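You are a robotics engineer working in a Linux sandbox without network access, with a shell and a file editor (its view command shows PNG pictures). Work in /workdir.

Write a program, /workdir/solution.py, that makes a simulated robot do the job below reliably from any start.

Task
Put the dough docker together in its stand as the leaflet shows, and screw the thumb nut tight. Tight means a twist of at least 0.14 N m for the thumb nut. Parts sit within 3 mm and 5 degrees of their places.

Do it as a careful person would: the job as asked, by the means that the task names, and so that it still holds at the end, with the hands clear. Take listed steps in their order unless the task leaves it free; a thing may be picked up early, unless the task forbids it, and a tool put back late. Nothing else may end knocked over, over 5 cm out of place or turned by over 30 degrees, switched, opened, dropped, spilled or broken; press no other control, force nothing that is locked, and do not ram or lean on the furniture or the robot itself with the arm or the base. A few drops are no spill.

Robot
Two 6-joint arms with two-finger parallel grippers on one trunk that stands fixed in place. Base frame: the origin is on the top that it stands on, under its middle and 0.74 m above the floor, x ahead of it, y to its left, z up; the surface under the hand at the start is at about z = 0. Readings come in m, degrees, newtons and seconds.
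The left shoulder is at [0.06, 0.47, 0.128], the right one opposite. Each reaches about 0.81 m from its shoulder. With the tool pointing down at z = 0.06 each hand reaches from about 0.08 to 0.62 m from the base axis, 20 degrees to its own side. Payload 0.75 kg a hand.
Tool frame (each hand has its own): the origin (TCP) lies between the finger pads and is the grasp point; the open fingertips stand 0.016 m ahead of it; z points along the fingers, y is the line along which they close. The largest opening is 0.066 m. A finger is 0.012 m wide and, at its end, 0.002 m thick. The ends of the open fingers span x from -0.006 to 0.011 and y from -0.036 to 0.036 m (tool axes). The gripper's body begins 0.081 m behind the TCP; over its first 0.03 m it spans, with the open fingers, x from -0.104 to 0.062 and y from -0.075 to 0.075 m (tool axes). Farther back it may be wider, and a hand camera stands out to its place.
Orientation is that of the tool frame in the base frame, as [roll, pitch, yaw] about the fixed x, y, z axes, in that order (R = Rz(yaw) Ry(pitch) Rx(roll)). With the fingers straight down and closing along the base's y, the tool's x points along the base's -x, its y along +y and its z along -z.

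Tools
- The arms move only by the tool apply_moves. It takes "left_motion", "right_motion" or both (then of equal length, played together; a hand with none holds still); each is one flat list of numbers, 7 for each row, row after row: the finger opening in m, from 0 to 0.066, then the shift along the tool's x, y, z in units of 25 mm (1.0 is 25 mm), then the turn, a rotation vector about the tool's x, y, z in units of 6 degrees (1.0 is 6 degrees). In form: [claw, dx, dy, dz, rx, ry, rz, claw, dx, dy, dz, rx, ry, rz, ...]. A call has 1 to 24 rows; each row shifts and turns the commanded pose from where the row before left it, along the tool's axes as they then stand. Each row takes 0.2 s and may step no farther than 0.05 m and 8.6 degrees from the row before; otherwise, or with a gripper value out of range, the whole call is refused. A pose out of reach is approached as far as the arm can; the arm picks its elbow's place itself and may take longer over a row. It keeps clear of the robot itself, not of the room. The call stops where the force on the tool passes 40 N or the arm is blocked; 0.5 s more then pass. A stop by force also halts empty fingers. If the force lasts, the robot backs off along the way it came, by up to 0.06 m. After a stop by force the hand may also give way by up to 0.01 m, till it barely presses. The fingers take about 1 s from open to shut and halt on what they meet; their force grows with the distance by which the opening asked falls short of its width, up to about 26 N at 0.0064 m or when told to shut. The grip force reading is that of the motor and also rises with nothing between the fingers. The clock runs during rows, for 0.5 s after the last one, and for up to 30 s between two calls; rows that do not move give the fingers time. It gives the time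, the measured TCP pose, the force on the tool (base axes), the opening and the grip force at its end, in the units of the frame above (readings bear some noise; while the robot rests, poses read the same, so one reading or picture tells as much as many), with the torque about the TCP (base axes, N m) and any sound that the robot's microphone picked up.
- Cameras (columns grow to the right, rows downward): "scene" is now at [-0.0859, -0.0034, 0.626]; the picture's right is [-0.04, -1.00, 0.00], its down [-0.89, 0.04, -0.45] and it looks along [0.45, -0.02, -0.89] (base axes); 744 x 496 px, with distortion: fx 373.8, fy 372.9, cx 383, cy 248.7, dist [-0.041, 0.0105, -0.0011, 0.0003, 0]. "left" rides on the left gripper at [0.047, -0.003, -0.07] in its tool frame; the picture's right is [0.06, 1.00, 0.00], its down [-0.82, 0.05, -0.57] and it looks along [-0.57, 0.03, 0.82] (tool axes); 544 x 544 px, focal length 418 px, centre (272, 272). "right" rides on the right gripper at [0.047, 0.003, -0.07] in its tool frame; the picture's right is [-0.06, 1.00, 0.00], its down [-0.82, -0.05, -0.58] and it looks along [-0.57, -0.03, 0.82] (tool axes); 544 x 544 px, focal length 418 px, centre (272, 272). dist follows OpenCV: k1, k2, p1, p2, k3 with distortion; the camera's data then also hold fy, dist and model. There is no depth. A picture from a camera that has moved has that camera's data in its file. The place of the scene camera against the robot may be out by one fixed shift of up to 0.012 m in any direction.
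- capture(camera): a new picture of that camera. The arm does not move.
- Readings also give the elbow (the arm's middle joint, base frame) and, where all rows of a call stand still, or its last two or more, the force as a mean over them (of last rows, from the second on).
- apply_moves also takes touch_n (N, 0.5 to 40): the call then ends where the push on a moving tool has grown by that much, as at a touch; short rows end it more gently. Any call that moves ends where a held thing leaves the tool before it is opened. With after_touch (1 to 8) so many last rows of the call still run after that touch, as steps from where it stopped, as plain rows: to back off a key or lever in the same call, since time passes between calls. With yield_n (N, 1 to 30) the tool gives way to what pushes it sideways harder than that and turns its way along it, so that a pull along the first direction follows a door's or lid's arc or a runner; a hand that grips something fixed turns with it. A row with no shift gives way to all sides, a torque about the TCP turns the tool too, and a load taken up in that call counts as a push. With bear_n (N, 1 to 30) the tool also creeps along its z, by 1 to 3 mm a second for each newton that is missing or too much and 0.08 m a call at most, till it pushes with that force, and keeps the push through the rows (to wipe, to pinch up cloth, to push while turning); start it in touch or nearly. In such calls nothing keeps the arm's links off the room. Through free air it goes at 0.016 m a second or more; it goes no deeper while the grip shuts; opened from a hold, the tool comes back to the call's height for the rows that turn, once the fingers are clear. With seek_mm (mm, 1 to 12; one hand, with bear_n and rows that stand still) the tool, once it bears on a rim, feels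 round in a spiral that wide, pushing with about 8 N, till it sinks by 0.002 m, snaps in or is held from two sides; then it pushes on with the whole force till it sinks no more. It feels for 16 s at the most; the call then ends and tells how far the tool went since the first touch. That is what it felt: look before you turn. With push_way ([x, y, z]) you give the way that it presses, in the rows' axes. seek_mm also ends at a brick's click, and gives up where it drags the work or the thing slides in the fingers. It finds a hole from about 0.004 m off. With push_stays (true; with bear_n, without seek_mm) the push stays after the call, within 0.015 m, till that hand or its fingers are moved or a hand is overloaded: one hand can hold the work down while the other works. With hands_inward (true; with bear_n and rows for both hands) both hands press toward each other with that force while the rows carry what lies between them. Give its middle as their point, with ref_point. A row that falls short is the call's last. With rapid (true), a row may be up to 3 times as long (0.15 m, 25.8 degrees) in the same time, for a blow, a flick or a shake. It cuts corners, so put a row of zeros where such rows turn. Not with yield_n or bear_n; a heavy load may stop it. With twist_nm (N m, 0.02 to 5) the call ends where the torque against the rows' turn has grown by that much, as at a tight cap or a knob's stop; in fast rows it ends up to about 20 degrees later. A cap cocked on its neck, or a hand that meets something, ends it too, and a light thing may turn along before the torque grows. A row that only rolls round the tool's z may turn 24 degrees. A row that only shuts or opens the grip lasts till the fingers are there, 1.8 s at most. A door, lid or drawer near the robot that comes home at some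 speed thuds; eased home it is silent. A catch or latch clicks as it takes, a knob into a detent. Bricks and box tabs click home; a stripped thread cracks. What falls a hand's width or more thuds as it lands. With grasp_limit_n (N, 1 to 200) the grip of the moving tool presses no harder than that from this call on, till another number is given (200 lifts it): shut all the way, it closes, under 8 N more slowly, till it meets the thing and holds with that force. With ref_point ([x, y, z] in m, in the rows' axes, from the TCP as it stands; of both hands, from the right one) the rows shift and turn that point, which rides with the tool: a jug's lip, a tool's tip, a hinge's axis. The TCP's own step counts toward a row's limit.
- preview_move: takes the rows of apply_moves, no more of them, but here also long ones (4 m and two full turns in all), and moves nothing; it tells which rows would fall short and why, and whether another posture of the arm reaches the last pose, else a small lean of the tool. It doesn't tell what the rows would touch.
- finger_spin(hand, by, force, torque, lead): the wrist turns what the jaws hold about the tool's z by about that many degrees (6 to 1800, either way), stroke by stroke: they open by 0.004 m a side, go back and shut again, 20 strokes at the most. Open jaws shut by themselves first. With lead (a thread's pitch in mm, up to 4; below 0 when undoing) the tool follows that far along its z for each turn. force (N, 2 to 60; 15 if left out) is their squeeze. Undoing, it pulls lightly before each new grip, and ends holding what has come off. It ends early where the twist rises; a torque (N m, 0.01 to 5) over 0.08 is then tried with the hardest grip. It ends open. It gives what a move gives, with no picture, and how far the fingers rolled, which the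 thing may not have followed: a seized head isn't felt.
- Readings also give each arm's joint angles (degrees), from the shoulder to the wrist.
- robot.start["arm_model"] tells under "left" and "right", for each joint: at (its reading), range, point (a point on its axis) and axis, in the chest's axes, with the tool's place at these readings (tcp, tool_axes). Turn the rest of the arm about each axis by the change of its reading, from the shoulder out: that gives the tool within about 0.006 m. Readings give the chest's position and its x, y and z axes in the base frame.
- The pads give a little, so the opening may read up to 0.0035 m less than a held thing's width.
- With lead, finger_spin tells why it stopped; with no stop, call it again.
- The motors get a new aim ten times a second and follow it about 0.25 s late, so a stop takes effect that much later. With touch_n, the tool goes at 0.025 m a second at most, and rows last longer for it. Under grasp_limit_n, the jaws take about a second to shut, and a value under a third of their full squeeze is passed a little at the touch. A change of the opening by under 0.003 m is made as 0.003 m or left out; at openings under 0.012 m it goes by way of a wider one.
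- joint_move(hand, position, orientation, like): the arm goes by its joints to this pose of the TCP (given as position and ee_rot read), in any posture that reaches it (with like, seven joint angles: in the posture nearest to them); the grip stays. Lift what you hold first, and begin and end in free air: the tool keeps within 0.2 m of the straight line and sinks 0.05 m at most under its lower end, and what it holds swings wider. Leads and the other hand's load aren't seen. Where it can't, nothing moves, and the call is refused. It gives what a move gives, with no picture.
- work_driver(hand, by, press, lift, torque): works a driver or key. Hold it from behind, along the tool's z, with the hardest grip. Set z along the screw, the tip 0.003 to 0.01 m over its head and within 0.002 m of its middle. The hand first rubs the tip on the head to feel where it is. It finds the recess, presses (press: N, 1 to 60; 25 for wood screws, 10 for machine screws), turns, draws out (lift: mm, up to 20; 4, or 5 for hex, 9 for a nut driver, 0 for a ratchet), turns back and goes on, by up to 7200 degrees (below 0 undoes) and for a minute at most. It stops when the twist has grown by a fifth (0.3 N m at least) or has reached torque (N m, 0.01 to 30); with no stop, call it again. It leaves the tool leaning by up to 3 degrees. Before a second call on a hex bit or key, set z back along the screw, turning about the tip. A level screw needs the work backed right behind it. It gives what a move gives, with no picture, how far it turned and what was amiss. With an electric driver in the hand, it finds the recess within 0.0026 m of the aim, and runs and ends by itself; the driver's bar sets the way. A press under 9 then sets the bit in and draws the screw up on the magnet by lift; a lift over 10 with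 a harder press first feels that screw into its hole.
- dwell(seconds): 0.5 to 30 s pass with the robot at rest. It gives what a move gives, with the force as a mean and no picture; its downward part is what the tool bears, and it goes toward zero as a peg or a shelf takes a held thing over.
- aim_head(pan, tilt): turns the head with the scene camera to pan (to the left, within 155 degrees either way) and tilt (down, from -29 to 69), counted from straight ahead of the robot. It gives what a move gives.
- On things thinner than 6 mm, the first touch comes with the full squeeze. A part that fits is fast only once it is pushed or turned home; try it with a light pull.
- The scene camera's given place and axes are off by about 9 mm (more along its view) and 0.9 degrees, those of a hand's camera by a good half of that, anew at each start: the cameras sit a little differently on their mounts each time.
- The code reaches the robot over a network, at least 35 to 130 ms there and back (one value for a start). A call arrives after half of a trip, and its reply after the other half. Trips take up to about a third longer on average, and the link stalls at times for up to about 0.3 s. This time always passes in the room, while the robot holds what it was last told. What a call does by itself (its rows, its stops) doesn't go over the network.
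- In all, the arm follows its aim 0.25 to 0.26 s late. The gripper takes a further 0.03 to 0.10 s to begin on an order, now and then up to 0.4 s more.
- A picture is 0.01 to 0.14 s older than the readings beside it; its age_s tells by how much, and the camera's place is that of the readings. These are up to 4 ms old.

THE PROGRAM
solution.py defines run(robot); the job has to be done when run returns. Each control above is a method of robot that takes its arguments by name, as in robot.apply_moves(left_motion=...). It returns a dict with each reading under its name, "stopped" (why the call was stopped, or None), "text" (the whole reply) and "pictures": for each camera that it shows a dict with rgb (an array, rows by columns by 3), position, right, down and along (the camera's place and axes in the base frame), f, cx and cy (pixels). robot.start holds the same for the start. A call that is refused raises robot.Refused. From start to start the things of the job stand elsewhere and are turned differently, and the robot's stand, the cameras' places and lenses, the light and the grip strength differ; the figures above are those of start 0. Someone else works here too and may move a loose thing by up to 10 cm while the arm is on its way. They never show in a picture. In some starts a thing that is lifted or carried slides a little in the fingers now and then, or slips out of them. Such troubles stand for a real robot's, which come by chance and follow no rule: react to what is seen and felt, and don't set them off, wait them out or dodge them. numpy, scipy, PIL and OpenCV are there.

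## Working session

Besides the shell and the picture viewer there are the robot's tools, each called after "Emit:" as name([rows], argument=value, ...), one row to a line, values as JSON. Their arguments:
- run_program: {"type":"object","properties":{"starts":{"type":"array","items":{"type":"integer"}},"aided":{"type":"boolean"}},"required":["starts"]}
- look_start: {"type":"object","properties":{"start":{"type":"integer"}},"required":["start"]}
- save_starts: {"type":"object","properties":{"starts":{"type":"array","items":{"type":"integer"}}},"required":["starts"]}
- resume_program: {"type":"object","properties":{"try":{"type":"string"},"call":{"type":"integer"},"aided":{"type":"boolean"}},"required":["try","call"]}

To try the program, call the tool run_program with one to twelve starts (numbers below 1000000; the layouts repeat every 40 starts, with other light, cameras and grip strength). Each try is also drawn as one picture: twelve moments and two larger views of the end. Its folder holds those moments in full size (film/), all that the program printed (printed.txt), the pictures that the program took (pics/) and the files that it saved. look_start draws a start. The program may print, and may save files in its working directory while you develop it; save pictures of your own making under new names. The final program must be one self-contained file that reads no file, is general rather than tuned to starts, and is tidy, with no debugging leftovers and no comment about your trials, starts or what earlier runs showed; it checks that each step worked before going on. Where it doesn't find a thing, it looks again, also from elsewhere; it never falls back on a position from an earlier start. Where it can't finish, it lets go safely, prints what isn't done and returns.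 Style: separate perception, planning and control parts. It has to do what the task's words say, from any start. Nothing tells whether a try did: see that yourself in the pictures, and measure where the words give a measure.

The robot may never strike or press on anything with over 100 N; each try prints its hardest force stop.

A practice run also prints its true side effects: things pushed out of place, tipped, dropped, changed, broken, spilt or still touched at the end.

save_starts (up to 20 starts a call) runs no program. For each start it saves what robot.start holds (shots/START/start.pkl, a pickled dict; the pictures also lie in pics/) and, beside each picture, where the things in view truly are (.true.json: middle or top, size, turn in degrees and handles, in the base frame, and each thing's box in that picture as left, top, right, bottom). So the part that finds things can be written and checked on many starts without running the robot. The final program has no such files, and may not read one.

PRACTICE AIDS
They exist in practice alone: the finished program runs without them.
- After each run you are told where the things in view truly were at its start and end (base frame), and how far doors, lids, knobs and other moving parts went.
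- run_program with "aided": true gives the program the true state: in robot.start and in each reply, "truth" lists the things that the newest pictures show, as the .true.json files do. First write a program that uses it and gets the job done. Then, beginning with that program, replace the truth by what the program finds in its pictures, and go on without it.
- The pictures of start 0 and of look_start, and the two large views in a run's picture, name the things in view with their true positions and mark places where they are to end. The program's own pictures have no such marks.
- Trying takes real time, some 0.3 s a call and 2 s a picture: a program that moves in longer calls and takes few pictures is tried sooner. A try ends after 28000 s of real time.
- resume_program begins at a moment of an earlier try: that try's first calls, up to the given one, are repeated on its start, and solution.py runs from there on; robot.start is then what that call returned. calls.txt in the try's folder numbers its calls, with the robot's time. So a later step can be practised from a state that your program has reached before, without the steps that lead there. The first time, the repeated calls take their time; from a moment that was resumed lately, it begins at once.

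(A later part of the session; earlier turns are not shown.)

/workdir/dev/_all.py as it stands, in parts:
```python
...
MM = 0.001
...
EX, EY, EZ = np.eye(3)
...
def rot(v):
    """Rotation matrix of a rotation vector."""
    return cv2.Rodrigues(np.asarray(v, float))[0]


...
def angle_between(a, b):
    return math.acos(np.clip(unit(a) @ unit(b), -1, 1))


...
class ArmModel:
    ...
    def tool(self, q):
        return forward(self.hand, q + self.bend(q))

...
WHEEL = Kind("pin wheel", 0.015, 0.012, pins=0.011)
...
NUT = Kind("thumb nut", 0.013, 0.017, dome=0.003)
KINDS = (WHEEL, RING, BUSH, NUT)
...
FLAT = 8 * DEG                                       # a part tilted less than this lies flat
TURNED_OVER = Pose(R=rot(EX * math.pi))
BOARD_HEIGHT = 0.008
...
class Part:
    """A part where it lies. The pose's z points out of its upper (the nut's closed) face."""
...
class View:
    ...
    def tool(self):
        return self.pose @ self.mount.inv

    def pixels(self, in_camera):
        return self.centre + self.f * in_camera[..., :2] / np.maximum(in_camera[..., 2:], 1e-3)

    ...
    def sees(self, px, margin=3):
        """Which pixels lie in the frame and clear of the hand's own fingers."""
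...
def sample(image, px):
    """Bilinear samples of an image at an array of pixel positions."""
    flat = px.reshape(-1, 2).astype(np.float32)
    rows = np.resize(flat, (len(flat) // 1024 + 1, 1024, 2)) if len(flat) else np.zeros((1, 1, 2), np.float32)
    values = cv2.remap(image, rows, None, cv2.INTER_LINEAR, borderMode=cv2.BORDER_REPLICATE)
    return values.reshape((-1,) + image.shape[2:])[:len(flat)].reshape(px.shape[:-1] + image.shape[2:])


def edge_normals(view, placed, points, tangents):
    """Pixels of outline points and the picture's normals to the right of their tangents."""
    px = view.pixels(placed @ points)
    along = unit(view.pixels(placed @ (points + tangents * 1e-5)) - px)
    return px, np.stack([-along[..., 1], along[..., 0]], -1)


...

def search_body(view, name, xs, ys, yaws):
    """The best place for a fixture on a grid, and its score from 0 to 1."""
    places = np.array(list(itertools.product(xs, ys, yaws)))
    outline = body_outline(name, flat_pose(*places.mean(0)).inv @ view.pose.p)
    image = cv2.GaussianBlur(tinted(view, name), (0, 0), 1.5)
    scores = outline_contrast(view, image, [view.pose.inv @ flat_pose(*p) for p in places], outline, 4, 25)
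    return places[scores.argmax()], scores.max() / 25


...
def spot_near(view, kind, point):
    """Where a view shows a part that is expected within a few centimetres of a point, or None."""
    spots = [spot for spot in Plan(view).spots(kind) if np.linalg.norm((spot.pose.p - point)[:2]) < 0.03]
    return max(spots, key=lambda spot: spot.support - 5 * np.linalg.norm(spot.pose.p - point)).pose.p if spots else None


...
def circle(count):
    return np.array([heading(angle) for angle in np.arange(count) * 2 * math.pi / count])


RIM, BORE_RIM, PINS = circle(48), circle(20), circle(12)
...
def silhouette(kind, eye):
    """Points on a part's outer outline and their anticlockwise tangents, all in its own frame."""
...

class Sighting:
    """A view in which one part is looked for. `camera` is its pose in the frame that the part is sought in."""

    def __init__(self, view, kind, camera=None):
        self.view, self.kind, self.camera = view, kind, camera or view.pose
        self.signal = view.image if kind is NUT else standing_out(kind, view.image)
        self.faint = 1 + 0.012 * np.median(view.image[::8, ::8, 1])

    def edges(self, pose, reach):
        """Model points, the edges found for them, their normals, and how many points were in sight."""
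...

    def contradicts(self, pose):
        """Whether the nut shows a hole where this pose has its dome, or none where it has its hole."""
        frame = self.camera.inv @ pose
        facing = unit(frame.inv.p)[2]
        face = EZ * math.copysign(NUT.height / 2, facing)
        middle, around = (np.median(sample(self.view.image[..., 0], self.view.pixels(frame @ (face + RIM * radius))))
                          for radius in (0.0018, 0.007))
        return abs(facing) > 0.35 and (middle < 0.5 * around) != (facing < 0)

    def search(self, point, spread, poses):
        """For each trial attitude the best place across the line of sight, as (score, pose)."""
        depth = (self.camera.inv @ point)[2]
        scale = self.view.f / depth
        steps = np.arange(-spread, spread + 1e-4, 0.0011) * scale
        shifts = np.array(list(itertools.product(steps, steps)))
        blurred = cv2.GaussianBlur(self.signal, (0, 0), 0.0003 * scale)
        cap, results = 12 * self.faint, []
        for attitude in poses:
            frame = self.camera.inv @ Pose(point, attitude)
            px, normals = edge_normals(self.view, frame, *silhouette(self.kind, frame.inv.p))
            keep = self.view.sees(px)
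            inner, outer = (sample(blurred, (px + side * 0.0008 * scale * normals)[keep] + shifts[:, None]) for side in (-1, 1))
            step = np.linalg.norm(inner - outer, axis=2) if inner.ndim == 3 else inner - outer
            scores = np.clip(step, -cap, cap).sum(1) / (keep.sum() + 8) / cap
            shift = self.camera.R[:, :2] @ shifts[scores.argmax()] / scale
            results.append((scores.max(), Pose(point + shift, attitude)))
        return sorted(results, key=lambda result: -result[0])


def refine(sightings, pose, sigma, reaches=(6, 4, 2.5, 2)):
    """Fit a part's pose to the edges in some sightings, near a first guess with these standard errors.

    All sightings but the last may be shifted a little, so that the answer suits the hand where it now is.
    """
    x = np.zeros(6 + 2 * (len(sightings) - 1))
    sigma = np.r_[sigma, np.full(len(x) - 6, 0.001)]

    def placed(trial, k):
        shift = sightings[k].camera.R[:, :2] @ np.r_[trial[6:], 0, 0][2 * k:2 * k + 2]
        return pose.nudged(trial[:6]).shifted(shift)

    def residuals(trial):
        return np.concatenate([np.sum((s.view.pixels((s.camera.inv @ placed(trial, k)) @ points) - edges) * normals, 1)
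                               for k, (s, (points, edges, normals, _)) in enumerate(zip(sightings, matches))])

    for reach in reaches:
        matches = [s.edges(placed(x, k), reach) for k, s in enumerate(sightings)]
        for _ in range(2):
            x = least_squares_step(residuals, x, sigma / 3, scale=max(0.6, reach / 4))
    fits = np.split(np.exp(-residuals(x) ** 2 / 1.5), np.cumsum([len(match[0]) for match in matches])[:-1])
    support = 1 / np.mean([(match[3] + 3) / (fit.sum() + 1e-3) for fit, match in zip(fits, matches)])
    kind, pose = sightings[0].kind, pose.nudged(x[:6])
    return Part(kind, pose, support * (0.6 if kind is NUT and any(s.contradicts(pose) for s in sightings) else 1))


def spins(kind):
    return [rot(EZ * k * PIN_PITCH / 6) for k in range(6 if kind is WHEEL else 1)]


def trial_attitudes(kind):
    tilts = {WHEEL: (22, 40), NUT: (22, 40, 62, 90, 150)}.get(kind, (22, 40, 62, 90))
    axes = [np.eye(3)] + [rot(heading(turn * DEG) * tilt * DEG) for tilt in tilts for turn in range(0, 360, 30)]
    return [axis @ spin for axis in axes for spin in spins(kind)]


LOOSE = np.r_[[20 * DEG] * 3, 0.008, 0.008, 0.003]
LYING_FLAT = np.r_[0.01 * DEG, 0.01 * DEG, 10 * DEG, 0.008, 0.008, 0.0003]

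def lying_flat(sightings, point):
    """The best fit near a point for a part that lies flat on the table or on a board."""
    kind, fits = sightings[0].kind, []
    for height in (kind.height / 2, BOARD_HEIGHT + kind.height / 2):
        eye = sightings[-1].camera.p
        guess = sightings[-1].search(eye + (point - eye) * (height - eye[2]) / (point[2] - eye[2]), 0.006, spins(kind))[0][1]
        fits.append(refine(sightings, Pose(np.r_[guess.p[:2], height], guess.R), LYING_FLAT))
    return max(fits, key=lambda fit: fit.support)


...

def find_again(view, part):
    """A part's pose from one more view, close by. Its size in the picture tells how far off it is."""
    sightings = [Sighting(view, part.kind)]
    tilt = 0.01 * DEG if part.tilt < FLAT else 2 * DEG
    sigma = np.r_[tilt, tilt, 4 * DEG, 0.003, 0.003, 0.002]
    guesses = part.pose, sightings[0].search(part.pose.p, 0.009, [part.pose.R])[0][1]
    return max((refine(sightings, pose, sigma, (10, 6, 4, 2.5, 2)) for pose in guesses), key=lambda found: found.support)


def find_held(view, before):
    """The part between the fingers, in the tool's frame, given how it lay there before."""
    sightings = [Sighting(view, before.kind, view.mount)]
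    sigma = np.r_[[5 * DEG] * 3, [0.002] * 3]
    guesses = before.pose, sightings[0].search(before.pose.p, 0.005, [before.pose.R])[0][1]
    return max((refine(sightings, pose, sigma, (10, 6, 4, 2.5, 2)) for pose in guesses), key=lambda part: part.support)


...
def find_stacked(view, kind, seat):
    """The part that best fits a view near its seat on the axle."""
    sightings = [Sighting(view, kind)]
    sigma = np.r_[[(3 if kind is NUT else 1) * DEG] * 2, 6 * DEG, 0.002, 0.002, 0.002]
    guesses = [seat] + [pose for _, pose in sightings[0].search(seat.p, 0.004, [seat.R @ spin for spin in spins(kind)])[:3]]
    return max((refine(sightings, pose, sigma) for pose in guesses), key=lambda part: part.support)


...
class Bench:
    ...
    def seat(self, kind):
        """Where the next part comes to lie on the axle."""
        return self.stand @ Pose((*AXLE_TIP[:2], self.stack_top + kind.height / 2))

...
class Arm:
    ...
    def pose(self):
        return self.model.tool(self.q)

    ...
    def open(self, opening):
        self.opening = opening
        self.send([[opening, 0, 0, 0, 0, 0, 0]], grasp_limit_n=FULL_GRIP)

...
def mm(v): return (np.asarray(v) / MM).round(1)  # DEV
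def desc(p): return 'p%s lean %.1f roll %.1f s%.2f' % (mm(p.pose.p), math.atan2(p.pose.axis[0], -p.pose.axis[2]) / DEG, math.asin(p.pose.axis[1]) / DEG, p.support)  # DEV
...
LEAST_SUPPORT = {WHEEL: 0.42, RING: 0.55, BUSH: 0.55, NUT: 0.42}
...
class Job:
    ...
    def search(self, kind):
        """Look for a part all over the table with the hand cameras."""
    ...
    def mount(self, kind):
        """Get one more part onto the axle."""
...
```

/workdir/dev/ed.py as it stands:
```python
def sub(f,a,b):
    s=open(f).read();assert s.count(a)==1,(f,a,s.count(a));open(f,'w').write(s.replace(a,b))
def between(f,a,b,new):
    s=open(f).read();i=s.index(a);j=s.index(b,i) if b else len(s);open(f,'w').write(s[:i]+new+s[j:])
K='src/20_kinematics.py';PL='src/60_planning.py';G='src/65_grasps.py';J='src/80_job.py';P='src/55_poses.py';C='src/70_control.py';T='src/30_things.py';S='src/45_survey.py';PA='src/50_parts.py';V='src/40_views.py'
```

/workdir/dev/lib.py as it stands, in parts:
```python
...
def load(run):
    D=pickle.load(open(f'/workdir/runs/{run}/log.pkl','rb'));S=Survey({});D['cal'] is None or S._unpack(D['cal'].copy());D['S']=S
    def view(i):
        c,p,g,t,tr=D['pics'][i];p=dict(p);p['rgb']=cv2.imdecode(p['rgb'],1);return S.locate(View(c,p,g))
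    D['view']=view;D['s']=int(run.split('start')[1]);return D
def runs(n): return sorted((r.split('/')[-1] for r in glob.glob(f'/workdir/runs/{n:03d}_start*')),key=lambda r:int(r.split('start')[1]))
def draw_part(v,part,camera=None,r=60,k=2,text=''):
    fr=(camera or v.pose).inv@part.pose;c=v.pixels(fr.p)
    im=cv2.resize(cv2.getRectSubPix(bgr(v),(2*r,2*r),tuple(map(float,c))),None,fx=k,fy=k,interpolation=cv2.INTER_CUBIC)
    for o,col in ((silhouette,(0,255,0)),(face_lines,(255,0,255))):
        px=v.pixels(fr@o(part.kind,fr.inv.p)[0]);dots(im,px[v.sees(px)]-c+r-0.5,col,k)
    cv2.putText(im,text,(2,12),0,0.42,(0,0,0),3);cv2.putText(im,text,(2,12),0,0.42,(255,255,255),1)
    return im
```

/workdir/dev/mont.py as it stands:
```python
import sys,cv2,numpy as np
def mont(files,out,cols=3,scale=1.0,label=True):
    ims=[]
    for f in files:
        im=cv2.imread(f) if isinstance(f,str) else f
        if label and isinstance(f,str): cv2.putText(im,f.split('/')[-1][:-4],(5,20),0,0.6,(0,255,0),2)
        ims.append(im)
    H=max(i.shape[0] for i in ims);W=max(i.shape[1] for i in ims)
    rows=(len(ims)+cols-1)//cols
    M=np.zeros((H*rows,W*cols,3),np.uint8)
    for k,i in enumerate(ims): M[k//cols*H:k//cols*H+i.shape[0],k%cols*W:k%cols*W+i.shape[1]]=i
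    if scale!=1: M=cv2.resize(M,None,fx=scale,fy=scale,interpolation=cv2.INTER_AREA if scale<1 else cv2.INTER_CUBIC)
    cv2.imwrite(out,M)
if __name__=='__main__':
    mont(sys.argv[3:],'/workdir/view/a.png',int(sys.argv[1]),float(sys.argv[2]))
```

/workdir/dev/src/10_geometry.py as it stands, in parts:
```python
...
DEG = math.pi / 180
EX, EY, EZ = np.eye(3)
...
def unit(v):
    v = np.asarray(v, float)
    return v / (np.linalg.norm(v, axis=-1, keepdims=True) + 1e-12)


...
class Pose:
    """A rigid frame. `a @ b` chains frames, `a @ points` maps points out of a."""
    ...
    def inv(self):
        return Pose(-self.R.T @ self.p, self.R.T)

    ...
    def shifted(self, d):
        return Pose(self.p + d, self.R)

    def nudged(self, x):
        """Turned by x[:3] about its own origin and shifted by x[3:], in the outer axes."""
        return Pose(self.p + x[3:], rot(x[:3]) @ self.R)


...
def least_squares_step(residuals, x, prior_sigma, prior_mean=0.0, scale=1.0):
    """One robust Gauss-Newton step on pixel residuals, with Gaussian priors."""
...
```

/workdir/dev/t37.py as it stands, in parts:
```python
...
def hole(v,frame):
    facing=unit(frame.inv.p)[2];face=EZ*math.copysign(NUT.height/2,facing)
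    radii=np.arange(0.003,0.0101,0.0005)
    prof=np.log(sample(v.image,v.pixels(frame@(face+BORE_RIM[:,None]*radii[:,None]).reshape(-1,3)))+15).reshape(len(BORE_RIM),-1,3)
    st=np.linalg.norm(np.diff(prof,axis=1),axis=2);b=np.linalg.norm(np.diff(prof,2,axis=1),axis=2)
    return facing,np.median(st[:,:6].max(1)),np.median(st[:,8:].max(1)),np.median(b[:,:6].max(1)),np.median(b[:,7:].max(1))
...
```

```bash
cd /workdir/dev; cp -r src /tmp/src_023; python3 - <<'E'
from ed import *
sub(P,'''        self.faint = 1 + 0.012 * np.median(view.image[::8, ::8, 1])
''','''        self.faint = 1 + 0.012 * np.median(view.image[::8, ::8, 1])
        self.grain = grain_of(view.image) if kind is NUT else None
''')
sub(P,'''class Sighting:''','''def grain_of(image):
    """For each pixel, how clearly fine lines run through it and across which direction, as a vector at twice that angle."""
    shade = cv2.GaussianBlur(np.log(image[..., 0] + image[..., 1] + 30), (0, 0), 0.7)
    fine = shade - cv2.GaussianBlur(shade, (0, 0), 2)
    x, y = cv2.Sobel(fine, -1, 1, 0), cv2.Sobel(fine, -1, 0, 1)
    moments = cv2.GaussianBlur(np.dstack([x * x - y * y, 2 * x * y, x * x + y * y]), (0, 0), 1.5)
    return moments[..., :2] / (moments[..., 2:] + 2 * np.median(moments[..., 2]) + 1e-9)


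class Sighting:''')
between(P,'    def contradicts','    def search','''    def knurling(self, pose):
        """From -1 to 1, how well lines along the nut's axis show on its side."""
        frame = self.camera.inv @ pose
        points = (circle(96)[:, None] * NUT.hub + np.linspace(-0.007, 0.004, 6)[:, None] * EZ).reshape(-1, 3)
        px, normals = edge_normals(self.view, frame, points, EZ)
        weights = np.maximum(0, np.sum(unit(points * (1, 1, 0)) * unit(frame.inv.p - points), axis=1) - 0.12) * self.view.sees(px)
        x, y = normals.T
        return weights @ np.sum(sample(self.grain, px) * np.c_[x * x - y * y, 2 * x * y], axis=1) / (weights.sum() + 10)

    def contradicts(self, pose):
        """Whether the nut shows a hole where this pose has its dome, or none where it has its hole."""
        frame = self.camera.inv @ pose
        facing = unit(frame.inv.p)[2]
        spokes = BORE_RIM[:, None] * np.linspace(0.003, 0.01, 15)[:, None] + EZ * math.copysign(NUT.height / 2, facing)
        shades = np.log(sample(self.view.image, self.view.pixels(frame @ spokes)) + 15)
        steps = np.linalg.norm(np.diff(shades, axis=1), axis=2)
        shows_hole = np.median(steps[:, :6].max(axis=1)) > 3.5 * np.median(steps[:, 8:].max(axis=1))
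        return abs(facing) > 0.35 and shows_hole != (facing < 0)

    def credit(self, pose):
        """A factor for the support of a pose: the shiny nut has so many edges that they alone do not settle it."""
        if self.kind is not NUT:
            return 1.0
        return (1 + 0.8 * np.clip(self.knurling(pose), -0.4, 0.3)) * (0.6 if self.contradicts(pose) else 1)

''')
sub(P,'''            results.append((scores.max(), Pose(point + shift, attitude)))
        return sorted(results, key=lambda result: -result[0])
''','''            results.append(Part(self.kind, Pose(point + shift, attitude), scores.max()))
        return results
''')
sub(P,'''"""For each trial attitude the best place across the line of sight, as (score, pose)."""''','''"""For each trial attitude, the part at its best place across the line of sight."""''')
sub(P,'def search(self, point, spread, poses):','def search(self, point, spread, attitudes):')
sub(P,'for attitude in poses:','for attitude in attitudes:')
between(P,'def refine(','def spins','''def best_of(parts):
    return max(parts, key=lambda part: part.support)


def refine(sightings, pose, sigma, reaches=(6, 4, 2.5, 2), shifts=()):
    """Fit a part's pose to the edges in some sightings, near a first guess with these standard errors.

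    All sightings but the last may be shifted a little, so that the answer suits the hand where it now is.
    """
    x = np.r_[np.zeros(6), np.ravel(shifts)]
    sigma = np.r_[sigma, np.full(len(x) - 6, 0.0015)]

    def placed(trial, k):
        shift = sightings[k].camera.R[:, :2] @ np.r_[trial[6:], 0, 0][2 * k:2 * k + 2]
        return pose.nudged(trial[:6]).shifted(shift)

    def residuals(trial):
        return np.concatenate([np.sum((s.view.pixels((s.camera.inv @ placed(trial, k)) @ points) - edges) * normals, 1)
                               for k, (s, (points, edges, normals, _)) in enumerate(zip(sightings, matches))])

    for reach in reaches:
        matches = [s.edges(placed(x, k), reach) for k, s in enumerate(sightings)]
        for _ in range(2):
            x = least_squares_step(residuals, x, sigma / 3, scale=max(0.6, reach / 4))
    fits = np.split(np.exp(-residuals(x) ** 2 / 1.5), np.cumsum([len(match[0]) for match in matches])[:-1])
    supports = [s.credit(placed(x, k)) * (fits[k].sum() + 1e-3) / (matches[k][3] + 3) for k, s in enumerate(sightings)]
    return Part(sightings[0].kind, pose.nudged(x[:6]), 1 / np.mean(1 / np.array(supports)))


''')
between(P,'def lying_flat','def find_again','''def fit_to_sights(sightings, hits, sigma, height=None):
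    """Refine a pose from where each sighting's search hit on it: where their lines of sight cross, or at a given height."""
    sights = [unit(hit.pose.p - s.camera.p) for s, hit in zip(sightings, hits)]
    point, way = hits[-1].pose.p, sights[-1]

    def shifts_at(centre):
        return np.array([np.cross(sight, np.cross(hit.pose.p - centre, sight)) @ s.camera.R[:, :2]
                         for s, hit, sight in zip(sightings[:-1], hits, sights)]).ravel()

    slope = shifts_at(point + way) - shifts_at(point)
    along = -slope @ shifts_at(point) / (slope @ slope + 0.03) if height is None else (height - point[2]) / way[2]
    centre = point + along * way
    return refine(sightings, Pose(centre, hits[-1].pose.R), sigma, shifts=shifts_at(centre))


def measure_part(views, kind, point):
    """The pose of a part that lies within some millimetres of a point."""
    sightings = [Sighting(view, kind) for view in views]
    searches = (s.search(point, 0.014, trial_attitudes(kind)) for s in sightings)
    ranked = sorted(zip(*searches), key=lambda hits: -sum(hit.support for hit in hits))
    part = best_of(fit_to_sights(sightings, hits, LOOSE) for hits in ranked[:8 if kind is WHEEL else 24])
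    if kind is not NUT and part.tilt > math.pi / 2:
        part.pose = part.pose @ TURNED_OVER
    level = next(hits for hits in ranked if hits[0].tilt < FLAT)
    flat = best_of(fit_to_sights(sightings, level, LYING_FLAT, floor + kind.height / 2) for floor in (0, BOARD_HEIGHT))
    if part.tilt < FLAT or flat.support > (0.8 if part.tilt < 2 * FLAT else 0.93) * part.support:
        return Part(kind, flat.pose, max(flat.support, part.support))
    return part


''')
sub(P,'NUT: (22, 40, 62, 90, 150)}.get(kind, (22, 40, 62, 90))','NUT: (22, 40, 62, 90, 118, 145, 172)}.get(kind, (22, 40, 62, 90))')
sub(P,'''search(part.pose.p, 0.009, [part.pose.R])[0][1]
    return max((refine(sightings, pose, sigma, (10, 6, 4, 2.5, 2)) for pose in guesses), key=lambda found: found.support)''','''search(part.pose.p, 0.009, [part.pose.R])[0].pose
    return best_of(refine(sightings, pose, sigma, (10, 6, 4, 2.5, 2)) for pose in guesses)''')
sub(P,'''search(before.pose.p, 0.005, [before.pose.R])[0][1]
    return max((refine(sightings, pose, sigma, (10, 6, 4, 2.5, 2)) for pose in guesses), key=lambda part: part.support)''','''search(before.pose.p, 0.005, [before.pose.R])[0].pose
    return best_of(refine(sightings, pose, sigma, (10, 6, 4, 2.5, 2)) for pose in guesses)''')
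sub(P,'''    guesses = [seat] + [pose for _, pose in sightings[0].search(seat.p, 0.004, [seat.R @ spin for spin in spins(kind)])[:3]]
    return max((refine(sightings, pose, sigma) for pose in guesses), key=lambda part: part.support)''','''    hits = sorted(sightings[0].search(seat.p, 0.004, [seat.R @ spin for spin in spins(kind)]), key=lambda hit: -hit.support)
    return best_of(refine(sightings, pose, sigma) for pose in [seat] + [hit.pose for hit in hits[:3]])''')
E
sed -n 1,98p src/10_geometry.py | grep -n "def __matmul__" -A8;  grep -n "def least_squares_step" -A16 src/10_geometry.py; cat > t38.py <<'E'
from lib import *
N=pickle.load(open('nutset.pkl','rb'))
for k,d in enumerate(N):
    if d['r']['tag']!='inspect' or d['true'] is None or k>154 and k<166: continue
    V=d['V'];point=d['r']['spot'];pts=[p for p in (spot_near(v,NUT,point) for v in V) if p is not None];point=pts[0] if pts else point
    t=time.time();p=measure_part(V,NUT,point);T=d['true']
    print('%d T%d t%.0f s%.2f %s%s;'%(k,T['tilt'],p.tilt/DEG,p.support,mm(p.pose.p-T['centre'])[2],' XXX'*int(abs(T['tilt']-p.tilt/DEG)>11)),end=' ')
print(time.time()-t)
E
python3 t38.py
```

```text
55:    def __matmul__(self, other):
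56-        if isinstance(other, Pose):
57-            return Pose(self.p + self.R @ other.p, self.R @ other.R)
58-        return np.asarray(other, float) @ self.R.T + self.p
59-
60-    @property
61-    def inv(self):
62-        return Pose(-self.R.T @ self.p, self.R.T)
63-
89:def least_squares_step(residuals, x, prior_sigma, prior_mean=0.0, scale=1.0):
90-    """One robust Gauss-Newton step on pixel residuals, with Gaussian priors."""
91-    r = residuals(x)
92-    J = np.array([(residuals(x + d) - r) / 1e-6 for d in np.eye(len(x)) * 1e-6]).T
93-    weight = 1 / (1 + (r / scale) ** 2) / scale ** 2
94-    prior = 1 / np.asarray(prior_sigma, float) ** 2
95-    H = J.T @ (J * weight[:, None]) + np.diag(prior)
96-    return x - np.linalg.solve(H, J.T @ (weight * r) + prior * (x - prior_mean))
97-
98-
0 T0 t0 s0.65 -0.4; 5 T0 t0 s0.67 -0.4; 10 T23 t23 s0.87 -0.7; 13 T0 t0 s0.77 -0.5; 18 T0 t0 s0.70 -0.5; 23 T0 t0 s0.77 -0.4; 28 T0 t0 s0.59 -0.4; 33 T0 t0 s0.56 -0.4; 36 T30 t28 s0.73 -1.5; 39 T29 t29 s1.00 -1.6; 42 T90 t88 s0.70 0.3; 44 T88 t83 s0.67 -0.0; 47 T27 t27 s0.73 -1.1; 50 T0 t89 s0.33 -8.5 XXX; 51 T0 t0 s0.72 -0.4; 54 T90 t89 s0.87 -1.5; 57 T23 t23 s0.84 -1.2; 60 T0 t0 s0.87 -0.5; 63 T29 t29 s0.96 0.0; 66 T31 t31 s0.86 -0.9; 69 T0 t0 s0.63 -0.3; 72 T90 t90 s0.82 1.8; 75 T180 t178 s0.82 0.5; 77 T180 t179 s0.80 0.8; 79 T180 t177 s0.84 1.0; 81 T180 t177 s0.84 1.0; 83 T180 t179 s0.87 0.6; 86 T180 t178 s0.82 1.0; 88 T180 t176 s0.80 1.0; 90 T180 t177 s0.84 0.8; 92 T180 t177 s0.79 0.8; 94 T180 t178 s0.84 0.2; 96 T30 t29 s0.73 -2.0; 101 T0 t0 s0.72 -0.4; 106 T29 t28 s0.94 -0.9; 109 T0 t0 s0.74 -0.4; 114 T90 t86 s0.69 -0.2; 119 T27 t26 s0.78 -0.6; 124 T0 t0 s0.82 -0.4; 127 T27 t33 s0.68 0.5; 132 T41 t41 s0.79 1.6; 143 T0 t0 s0.52 -0.5; 150 T49 t107 s0.27 -149.9 XXX; 151 T49 t64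 s0.31 -143.3 XXX; 152 T49 t21 s0.47 -153.4 XXX; 153 T49 t99 s0.32 -166.8 XXX; 154 T49 t86 s0.44 -138.9 XXX; 166 T0 t0 s0.74 -0.4; 171 T0 t0 s0.74 -0.6; 0.96834397315979
```

```bash
cd /workdir/dev; python3 - <<'E'
from ed import *
between(P,'def find_held','def fits_gap','''def find_held(view, before):
    """The part between the fingers, in the tool's frame. It may have slid or swung round since it lay there before."""
    sighting = Sighting(view, before.kind, view.mount)
    swings = np.arange(0, 360, 8) if before.kind is NUT else np.arange(-24, 25, 8)
    hits = sighting.search(before.pose.p, 0.006, [rot(EY * swing * DEG) @ before.pose.R for swing in swings])
    guesses = [before] + sorted(hits, key=lambda hit: -hit.support)[:8 if before.kind is NUT else 2]
    fits = [refine([sighting], guess.pose, np.r_[[5 * DEG] * 3, [0.002] * 3], (10, 6, 4, 2.5, 2)) for guess in guesses]
    return fits[0] if fits[0].support > 0.9 * best_of(fits).support else best_of(fits)


''')
E
cat > t39.py <<'E'
from lib import *
N=pickle.load(open('nutset.pkl','rb'));ims=[]
for k,d in enumerate(N):
    r=d['r']
    if r['tag']!='held' or d['true'] is None: continue
    v=d['V'][0];t=time.time();p=find_held(v,Part(NUT,Pose(*r['before'])));o=Part(NUT,Pose(*r['pose']));tool=v.pose@v.mount.inv
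    e=lambda x:Part(NUT,tool@x.pose).tilt/DEG-d['true']['tilt']
    if abs(e(p))>4 or abs(e(o))>4 or p.support<0.55:
        print(k,d['run'][4:],r['pic'],'old %.0f s%.2f new %.0f'%(e(o),r['support'],e(p)),desc(p).split(']')[1],'T',d['true']['tilt']);ims.append(draw_part(v,p,v.mount,r=90,k=1.4,text=str(k)))
print(time.time()-t)
mont(ims,'/workdir/view/a.png',6,1)
E
python3 t39.py
```

```text
9 start2 134 old 3 s0.51 new 3  lean 25.7 roll 0.6 s0.51 T 1
17 start3 138 old 2 s0.52 new 10  lean 13.7 roll -2.6 s0.62 T 0
32 start65 233 old 1 s0.59 new 13  lean 11.2 roll -3.6 s0.58 T 0
35 start80 33 old 5 s0.62 new 1  lean 41.9 roll 0.4 s0.74 T 0
49 start104 23 old -3 s0.60 new -5  lean 22.8 roll 18.7 s0.56 T 29
65 start131 23 old 2 s0.55 new 125  lean 101.0 roll 2.6 s0.78 T 28
71 start200 132 old 66 s0.33 new 3  lean -38.3 roll -2.1 s0.92 T 1
74 start200 137 old -2 s0.48 new -26  lean -58.4 roll 1.5 s0.70 T 89
85 start200 158 old -7 s0.41 new -7  lean -166.8 roll -1.2 s0.69 T 180
145 start226 153 old 35 s0.63 new 35  lean 30.7 roll -0.9 s0.56 T 2
146 start226 154 old -36 s0.56 new -36  lean 30.9 roll -0.2 s0.56 T 37
147 start226 155 old -33 s0.57 new -33  lean 31.6 roll 0.1 s0.57 T 35
148 start226 156 old -35 s0.65 new -35  lean 32.3 roll 1.0 s0.54 T 37
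149 start226 157 old -36 s0.63 new -36  lean 34.4 roll 0.3 s0.63 T 38
0.14661073684692383
```

View /workdir/view/a.png

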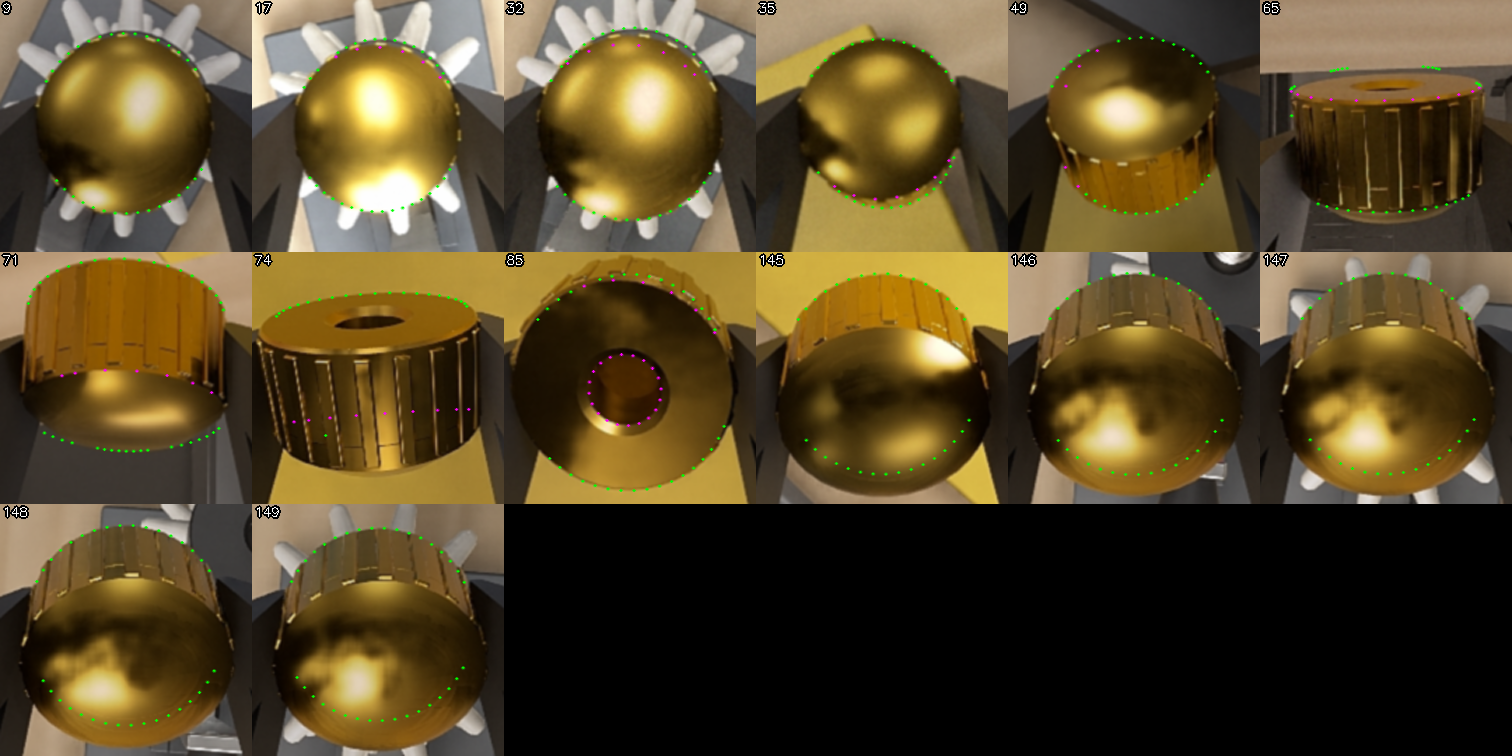

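```bash
cd /workdir/dev; cat > t40.py <<'E'
from lib import *
N=pickle.load(open('nutset.pkl','rb'))
for k in (145,147):
    d=N[k];r=d['r'];v=d['V'][0];b=Part(NUT,Pose(*r['before']));s=Sighting(v,NUT,v.mount)
    sw=np.arange(-64,65,8)
    for w,h in zip(sw,s.search(b.pose.p,0.006,[rot(EY*x*DEG)@b.pose.R for x in sw])):
        f=refine([s],h.pose,np.r_[[5*DEG]*3,[0.002]*3],(10,6,4,2.5,2));print(k,w,'%.2f'%h.support,desc(f),'kn %.2f'%s.knurling(f.pose),s.contradicts(f.pose))
E
python3 t40.py | sed 's/  */ /g'
```

```text
145 -64 0.83 p[ 0.7 -0.2 14.1] lean 96.0 roll 0.3 s0.46 kn -0.17 False
145 -56 0.74 p[ 0.2 -2.4 12.7] lean 88.1 roll -3.2 s0.39 kn -0.19 False
145 -48 0.75 p[ 4.8 -0.5 16.3] lean 78.1 roll -3.3 s0.35 kn -0.08 False
145 -40 0.75 p[ 3.8 -0.5 15.2] lean 66.6 roll -1.1 s0.46 kn -0.10 False
145 -32 0.76 p[ 3.2 -0.4 15.2] lean 58.4 roll -1.5 s0.56 kn -0.12 False
145 -24 0.77 p[ 3.1 -0.4 15.5] lean 57.7 roll -1.5 s0.63 kn -0.12 False
145 -16 0.75 p[ 3.1 -0.2 14. ] lean 46.6 roll -1.0 s0.62 kn -0.10 False
145 -8 0.73 p[ 2.9 -0.2 14.5] lean 37.0 roll 0.1 s0.62 kn 0.00 False
145 0 0.74 p[ 3.2 -0.2 14.3] lean 30.8 roll -0.9 s0.60 kn 0.00 False
145 8 0.73 p[ 3.8 0. 13.6] lean 22.5 roll -0.9 s0.55 kn 0.00 False
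145 16 0.72 p[ 3.9 -0.2 14.9] lean 17.4 roll 0.2 s0.62 kn 0.00 False
145 24 0.75 p[ 3. -0.4 13.7] lean 7.4 roll -1.3 s0.49 kn 0.03 False
145 32 0.69 p[ 2.2 -1.7 11.9] lean -0.4 roll -0.8 s0.52 kn 0.26 False
145 40 0.75 p[ 1.8 -0.3 14. ] lean -7.8 roll 1.8 s0.71 kn 0.20 False
145 48 0.76 p[ 1.4 -0.5 14.2] lean -19.5 roll -0.5 s0.68 kn 0.07 False
145 56 0.77 p[ 1.5 -0.2 13.8] lean -25.0 roll 0.2 s0.57 kn 0.04 False
145 64 0.73 p[ 1.6 -0. 12.7] lean -30.7 roll 3.2 s0.49 kn 0.01 False
147 -64 0.79 p[ 0.8 -0.5 13.7] lean 95.2 roll -0.5 s0.51 kn -0.05 False
147 -56 0.72 p[ 0.8 2.1 12. ] lean 88.7 roll 1.6 s0.40 kn -0.06 False
147 -48 0.72 p[ 6.1 2. 15. ] lean 79.1 roll -0.7 s0.46 kn -0.01 False
147 -40 0.71 p[ 4.6 0.6 12.4] lean 71.7 roll -0.0 s0.39 kn -0.01 False
147 -32 0.70 p[ 2.5 0.9 12.9] lean 62.2 roll 1.1 s0.40 kn -0.07 False
147 -24 0.78 p[ 2.8 0.7 12.4] lean 58.2 roll 0.9 s0.41 kn -0.06 False
147 -16 0.70 p[ 2.2 2.5 12.3] lean 47.0 roll 1.3 s0.45 kn -0.04 False
147 -8 0.72 p[ 3.9 -4. 14.8] lean 36.4 roll 0.3 s0.46 kn 0.00 False
147 0 0.68 p[ 2.5 -0.4 15.8] lean 33.1 roll -1.4 s0.54 kn 0.00 False
147 8 0.69 p[ 3.6 -0.1 14.3] lean 22.5 roll -0.2 s0.58 kn 0.00 False
147 16 0.67 p[ 4.4 -2.9 15.9] lean 13.8 roll 0.5 s0.45 kn 0.00 False
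147 24 0.72 p[ 1.8 1.2 12.3] lean 7.3 roll 0.2 s0.56 kn 0.23 False
147 32 0.78 p[2.8 0.3 9.6] lean -3.7 roll -0.1 s0.60 kn 0.27 False
147 40 0.76 p[ 3.3 -0.1 8.6] lean -5.5 roll 1.2 s0.97 kn 0.25 False
147 48 0.74 p[ 2. -0.2 9.2] lean -14.5 roll -0.2 s0.43 kn 0.15 False
147 56 0.74 p[ 1.6 0. 13.8] lean -25.9 roll -1.5 s0.58 kn 0.09 False
147 64 0.72 p[ 2.5 -1.5 13. ] lean -33.9 roll -2.5 s0.50 kn 0.03 False
```

```bash
cd /workdir/dev; python3 - <<'E'
from ed import *
between(P,'''            px, normals = edge_normals(self.view, frame, *silhouette(self.kind, frame.inv.p))''','''            shift = self.camera.R''','''            outlines = [outline(self.kind, frame.inv.p) for outline in (silhouette, face_lines)[:1 + (self.kind is NUT)]]
            px, normals = edge_normals(self.view, frame, *(np.vstack(column) for column in zip(*outlines)))
            keep = self.view.sees(px)

            def fall(distance):
                inner, outer = ((px + side * distance * scale * normals)[keep] + shifts[:, None] for side in (-1, 1))
                return sample(blurred, inner) - sample(blurred, outer)

            step = np.linalg.norm(2 * fall(0.0007) - fall(0.0014), axis=2) if self.kind is NUT else fall(0.0008)
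            scores = np.clip(step, -cap, cap).sum(1) / (keep.sum() + 8) / cap
''')
sub(P,"swings = np.arange(0, 360, 8) if before.kind is NUT else np.arange(-24, 25, 8)","swings = np.arange(-66, 67, 6) if before.kind is NUT else np.arange(-24, 25, 8)")
E
python3 t40.py | sed 's/  */ /g' | cut -c1-70 | sort -k1,1 -k3,3r | awk '{c[$1]++; if(c[$1]<6) print}'; python3 t38.py; python3 t39.py
```

```text
145 40 0.77 p[ 2.8 0.3 10.1] lean -5.7 roll -0.2 s0.56 kn 0.22 False
145 32 0.75 p[ 2.9 -0.2 9.4] lean -4.5 roll 2.0 s0.66 kn 0.22 False
145 -64 0.73 p[ 0.4 -0.1 14.4] lean 94.7 roll -0.5 s0.51 kn -0.15 Fals
145 24 0.73 p[ 1.7 -2. 12.7] lean 2.9 roll -0.2 s0.44 kn 0.27 False
145 48 0.71 p[ 0.4 -0.4 10.9] lean -14.6 roll -2.2 s0.54 kn 0.01 False
147 40 0.76 p[ 3.3 -0.1 8.6] lean -5.5 roll 1.2 s0.97 kn 0.25 False
147 -56 0.75 p[-0.2 0.1 14.8] lean 89.3 roll 0.1 s0.31 kn -0.09 False
147 -64 0.75 p[ 0.8 -0.5 13.7] lean 95.2 roll -0.5 s0.51 kn -0.05 Fals
147 32 0.75 p[ 1.6 -0.1 11.1] lean -1.2 roll -0.3 s0.56 kn 0.26 False
147 -16 0.70 p[-0.4 0.6 11.6] lean 45.1 roll 1.3 s0.39 kn 0.00 False
0 T0 t0 s0.67 -0.4; 5 T0 t0 s0.67 -0.4; 10 T23 t23 s0.87 -0.7; 13 T0 t0 s0.79 -0.5; 18 T0 t0 s0.72 -0.5; 23 T0 t0 s0.77 -0.4; 28 T0 t0 s0.54 -0.5; 33 T0 t0 s0.70 -0.4; 36 T30 t30 s0.80 -0.8; 39 T29 t29 s1.00 -1.6; 42 T90 t88 s0.70 0.3; 44 T88 t85 s0.72 0.8; 47 T27 t27 s0.73 -1.1; 50 T0 t102 s0.33 -11.4 XXX; 51 T0 t0 s0.72 -0.4; 54 T90 t89 s0.86 -1.1; 57 T23 t23 s0.85 -0.4; 60 T0 t0 s0.88 -0.5; 63 T29 t29 s0.96 0.0; 66 T31 t31 s0.84 -1.3; 69 T0 t0 s0.79 -0.3; 72 T90 t90 s0.84 2.0; 75 T180 t178 s0.79 0.1; 77 T180 t179 s0.82 1.4; 79 T180 t178 s0.85 0.8; 81 T180 t177 s0.85 0.6; 83 T180 t178 s0.86 0.6; 86 T180 t178 s0.81 0.9; 88 T180 t178 s0.80 1.0; 90 T180 t179 s0.81 0.4; 92 T180 t178 s0.82 1.1; 94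 T180 t178 s0.85 1.1; 96 T30 t29 s0.75 -1.7; 101 T0 t0 s0.72 -0.4; 106 T29 t29 s0.94 -0.5; 109 T0 t0 s0.73 -0.4; 114 T90 t87 s0.73 0.3; 119 T27 t26 s0.80 -0.4; 124 T0 t0 s0.81 -0.4; 127 T27 t33 s0.69 0.3; 132 T41 t41 s0.75 1.5; 143 T0 t0 s0.62 -0.4; 150 T49 t117 s0.38 -155.6 XXX; 151 T49 t31 s0.30 -142.3 XXX; 152 T49 t0 s0.31 -149.5 XXX; 153 T49 t118 s0.30 -133.9 XXX; 154 T49 t0 s0.34 -141.5 XXX; 166 T0 t0 s0.75 -0.4; 171 T0 t0 s0.74 -0.6; 1.36763596534729
9 start2 134 old 3 s0.51 new 8  lean 12.8 roll -1.0 s0.70 T 1
17 start3 138 old 2 s0.52 new 9  lean 14.6 roll -2.2 s0.67 T 0
32 start65 233 old 1 s0.59 new 15  lean 38.8 roll 1.7 s0.66 T 0
35 start80 33 old 5 s0.62 new 1  lean 41.4 roll 0.7 s0.77 T 0
49 start104 23 old -3 s0.60 new -5  lean 22.8 roll 18.7 s0.56 T 29
71 start200 132 old 66 s0.33 new 2  lean -40.2 roll -1.5 s0.87 T 1
74 start200 137 old -2 s0.48 new 14  lean 106.9 roll 1.4 s0.55 T 89
85 start200 158 old -7 s0.41 new -7  lean -166.8 roll -1.2 s0.69 T 180
131 start225 146 old 1 s0.70 new 12  lean 19.3 roll -1.4 s0.78 T 0
135 start226 138 old -3 s0.65 new 15  lean 20.3 roll -1.0 s0.68 T 3
145 start226 153 old 35 s0.63 new 35  lean 30.7 roll -0.9 s0.56 T 2
146 start226 154 old -36 s0.56 new -1  lean -5.3 roll 1.7 s0.88 T 37
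147 start226 155 old -33 s0.57 new -1  lean -4.7 roll 1.2 s0.74 T 35
148 start226 156 old -35 s0.65 new 0  lean -5.5 roll 1.1 s0.99 T 37
149 start226 157 old -36 s0.63 new -36  lean 34.4 roll 0.3 s0.63 T 38
0.1668539047241211
```

```bash
cd /workdir/dev; python3 - <<'E'
from ed import *
between(P,'def find_held','def fits_gap','''def find_held(view, before):
    """The part between the fingers, in the tool's frame. It may have slid or swung round since it lay there before."""
    sightings = [Sighting(view, before.kind, view.mount)]
    sigma = np.r_[[5 * DEG] * 3, [0.002] * 3]
    swings = sorted(range(-66, 67, 6), key=abs) if before.kind is NUT else (0, -10, 10, -20, 20)
    slid, *swung = sightings[0].search(before.pose.p, 0.006, [rot(EY * swing * DEG) @ before.pose.R for swing in swings])
    held = best_of(refine(sightings, guess.pose, sigma, reaches)
                   for guess in (before, slid) for reaches in ((10, 6, 4, 2.5, 2), (4, 2.5, 2)))
    other = best_of(refine(sightings, guess.pose, sigma, (4, 2.5, 2)) for guess in swung)
    return other if other.support > 1.25 * held.support else held


''')
E
python3 t39.py; cat > t41.py <<'E'
from lib import *
A=[]
for run in runs(23):
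    D=load(run)
    for r in D['rec']:
        if r['tag']=='held' and r['kind']!=NUT.name:
            kind=[k for k in KINDS if k.name==r['kind']][0];v=D['view'](r['pic']);p=find_held(v,Part(kind,Pose(*r['before'])));o=Part(kind,Pose(*r['pose']))
            a=angle_between(p.pose.axis,o.pose.axis)/DEG;d=np.linalg.norm(p.pose.p-o.pose.p)/MM;A.append((a,d,p.support-r['support']))
            if a>5 or d>1.5 or p.support<LEAST_SUPPORT[kind]: print(run[9:],r['pic'],kind.name[:4],'old s%.2f'%r['support'],'a%.0f d%.1f'%(a,d),desc(p).split(']')[1],'gap',mm(r['gap']))
print(len(A),np.percentile(A,[5,50,95],axis=0).round(2))
E
timeout 500 python3 t41.py
```

```text
35 start80 33 old 5 s0.62 new 0  lean 40.9 roll -0.1 s0.78 T 0
49 start104 23 old -3 s0.60 new -5  lean 22.8 roll 18.5 s0.58 T 29
71 start200 132 old 66 s0.33 new 7  lean -35.5 roll 0.5 s0.74 T 1
74 start200 137 old -2 s0.48 new 2  lean 94.8 roll -0.8 s0.54 T 89
85 start200 158 old -7 s0.41 new -6  lean -167.7 roll -1.9 s0.72 T 180
145 start226 153 old 35 s0.63 new 36  lean 31.5 roll -1.1 s0.58 T 2
146 start226 154 old -36 s0.56 new -36  lean 31.1 roll -0.3 s0.61 T 37
147 start226 155 old -33 s0.57 new -33  lean 31.6 roll 0.1 s0.57 T 35
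148 start226 156 old -35 s0.65 new -36  lean 32.1 roll 0.7 s0.56 T 37
149 start226 157 old -36 s0.63 new -36  lean 34.4 roll 0.3 s0.63 T 38
0.21451616287231445
215 61 spac old s0.84 a6 d1.5  lean 40.3 roll -0.5 s0.84 gap 19.2
215 70 pin  old s0.14 a2 d1.8  lean 17.7 roll 0.5 s0.14 gap 19.0
446 [[ 0.    0.   -0.  ]
 [ 0.08  0.02  0.  ]
 [ 0.53  0.12  0.01]]
```

```bash
cd /workdir/dev; python3 - <<'E'
from ed import *
between(P,'''    held = best_of(refine(sightings, guess.pose, sigma, reaches)''','''    return other if''','''    held, other = (best_of(refine(sightings, guess.pose, sigma, reaches) for guess in guesses
                           for reaches in ((10, 6, 4, 2.5, 2), (6, 4, 4, 2.5, 2))) for guesses in ((before, slid), swung))
''')
E
python3 t39.py
```

```text
9 start2 134 old 3 s0.51 new 8  lean 12.8 roll -1.0 s0.70 T 1
35 start80 33 old 5 s0.62 new 5  lean 35.7 roll 1.5 s0.63 T 0
49 start104 23 old -3 s0.60 new -5  lean 22.9 roll 18.8 s0.56 T 29
71 start200 132 old 66 s0.33 new 2  lean -40.2 roll -1.5 s0.87 T 1
74 start200 137 old -2 s0.48 new 2  lean 94.8 roll -1.0 s0.55 T 89
85 start200 158 old -7 s0.41 new -7  lean -166.8 roll -1.4 s0.69 T 180
145 start226 153 old 35 s0.63 new 36  lean 31.2 roll -1.4 s0.57 T 2
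146 start226 154 old -36 s0.56 new -1  lean -5.3 roll 1.7 s0.88 T 37
147 start226 155 old -33 s0.57 new -1  lean -4.7 roll 1.2 s0.74 T 35
148 start226 156 old -35 s0.65 new 0  lean -5.5 roll 1.1 s0.99 T 37
149 start226 157 old -36 s0.63 new -35  lean 34.7 roll 0.6 s0.64 T 38
0.6828033924102783
```

```bash
cd /workdir/dev; for s in 215 234; do grep -n "neither" -m1 -B22 ../runs/023_start$s/say.txt | grep -v settle | cut -c1-120 | tail -14; python3 -c "
from lib import *
D=load('023_start$s');print((D['S'].arms['right'].errors[:6]/DEG).round(1))"; done; grep -n "===== . spacer ring \[ -2" -A16 ../runs/023_start229/say.txt | grep -v settle | cut -c1-140
```

```text
217-692 #113   not allowed right [ 71.  -7. 152.  41.  67.  19.]
218-692 #113   not allowed right [  73.   -4.  149.   40.   71. -139.]
219-692 #113   not allowed right [  72.    0.  146.   39.   74. -162.]
220-692 #113   not allowed right [  71.   -6.  151.   41.   69. -140.]
221-692 #113   not allowed right [  71.   -5.  150.   41.   70. -150.]
222-692 #113   not allowed right [  72.   -6.  150.   41.   70. -128.]
223-692 #113   not allowed right [  70.   -7.  152.   42.   69. -152.]
224-692 #113   not allowed right [  71.   -1.  148.   40.   73. -163.]
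225-692 #113   not allowed right [  71.   -7.  152.   42.   69. -129.]
226-692 #113   not allowed right [  72.   -4.  149.   40.   71. -161.]
227-692 #113   not allowed right [  72.  -10.  153.   41.   67. -148.]
228-692 #113   not allowed right [  71.   -6.  151.   42.   70. -162.]
229-692 #113   not allowed right [  72.   -9.  152.   41.   68. -159.]
230:702 #113 SETBACK neither hand can take the spacer ring
[-0.9 -0.2  0.2  1.   0.3 -3. ]
236-731 #116   not allowed right [ 73.  -9. 151.  38.  66.  43.]
237-731 #116   not allowed right [ 70.  -8. 152.  40.  68.  51.]
238-731 #116   not allowed right [ 72. -10. 152.  38.  66.  55.]
239-731 #116   not allowed right [  72.   -3.  147.   38.   73. -140.]
240-731 #116   not allowed right [  71.   -5.  149.   39.   72. -141.]
241-731 #116   not allowed right [  72.   -4.  148.   38.   73. -152.]
242-731 #116   not allowed right [  70.   -7.  151.   41.   70. -141.]
243-731 #116   not allowed right [  70.   -5.  150.   40.   71. -153.]
244-731 #116   not allowed right [  72.   -8.  151.   40.   68. -139.]
245-731 #116   not allowed right [  69.   -7.  152.   41.   70. -153.]
246-731 #116   not allowed right [  71.   -9.  152.   40.   68. -127.]
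247-731 #116   not allowed right [  69.   -7.  152.   42.   70. -131.]
248-731 #116   not allowed right [  70.  -11.  154.   42.   67. -128.]
249:743 #116 SETBACK neither hand can take the end bush
[-1.9 -0.3 -0.8  3.6 -1.1 -2.8]
182:547 #89 ===== 8 spacer ring [ -26.5 -312.5   14. ] s0.63 loose 4
183-555 #91 inspect right [ -23.8 -313.2   11.6] off [ 2.7 -0.7 -2.4] tilt 35 s0.81 2
184-555 #91   not allowed right [ 68.  -6. 151.  38.  70.  34.]
185-555 #91   not allowed right [ 70.  -8. 151.  37.  68.  37.]
186-555 #91   not allowed right [ 72. -11. 151.  36.  67.  41.]
187-555 #91   not allowed right [  69.   -7.  151.   39.   71. -144.]
188-555 #91   not allowed right [  67.   -5.  150.   40.   72. -147.]
189-555 #91   not allowed right [  65.   -2.  150.   41.   74. -150.]
190-555 #91   not allowed right [  71.  -10.  151.   38.   69. -141.]
191-555 #91   not allowed right [ 72.  -3. 147.  36.  73.  37.]
192-555 #91   not allowed right [ 70.  -4. 149.  37.  71.  36.]
193-555 #91   not allowed right [ 71.  -4. 148.  36.  72.  26.]
194-555 #91   not allowed right [ 72.  -6. 149.  36.  70.  39.]
195-555 #91   not allowed right [ 72.  -2. 146.  35.  74.  49.]
196-555 #91   not allowed right [ 68.  -6. 151.  38.  70.  34.]
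197-555 #91   not allowed right [ 72.  -6. 148.  36.  70.  28.]
198-555 #91   not allowed right [ 70.  -8. 151.  37.  68.  37.]
```

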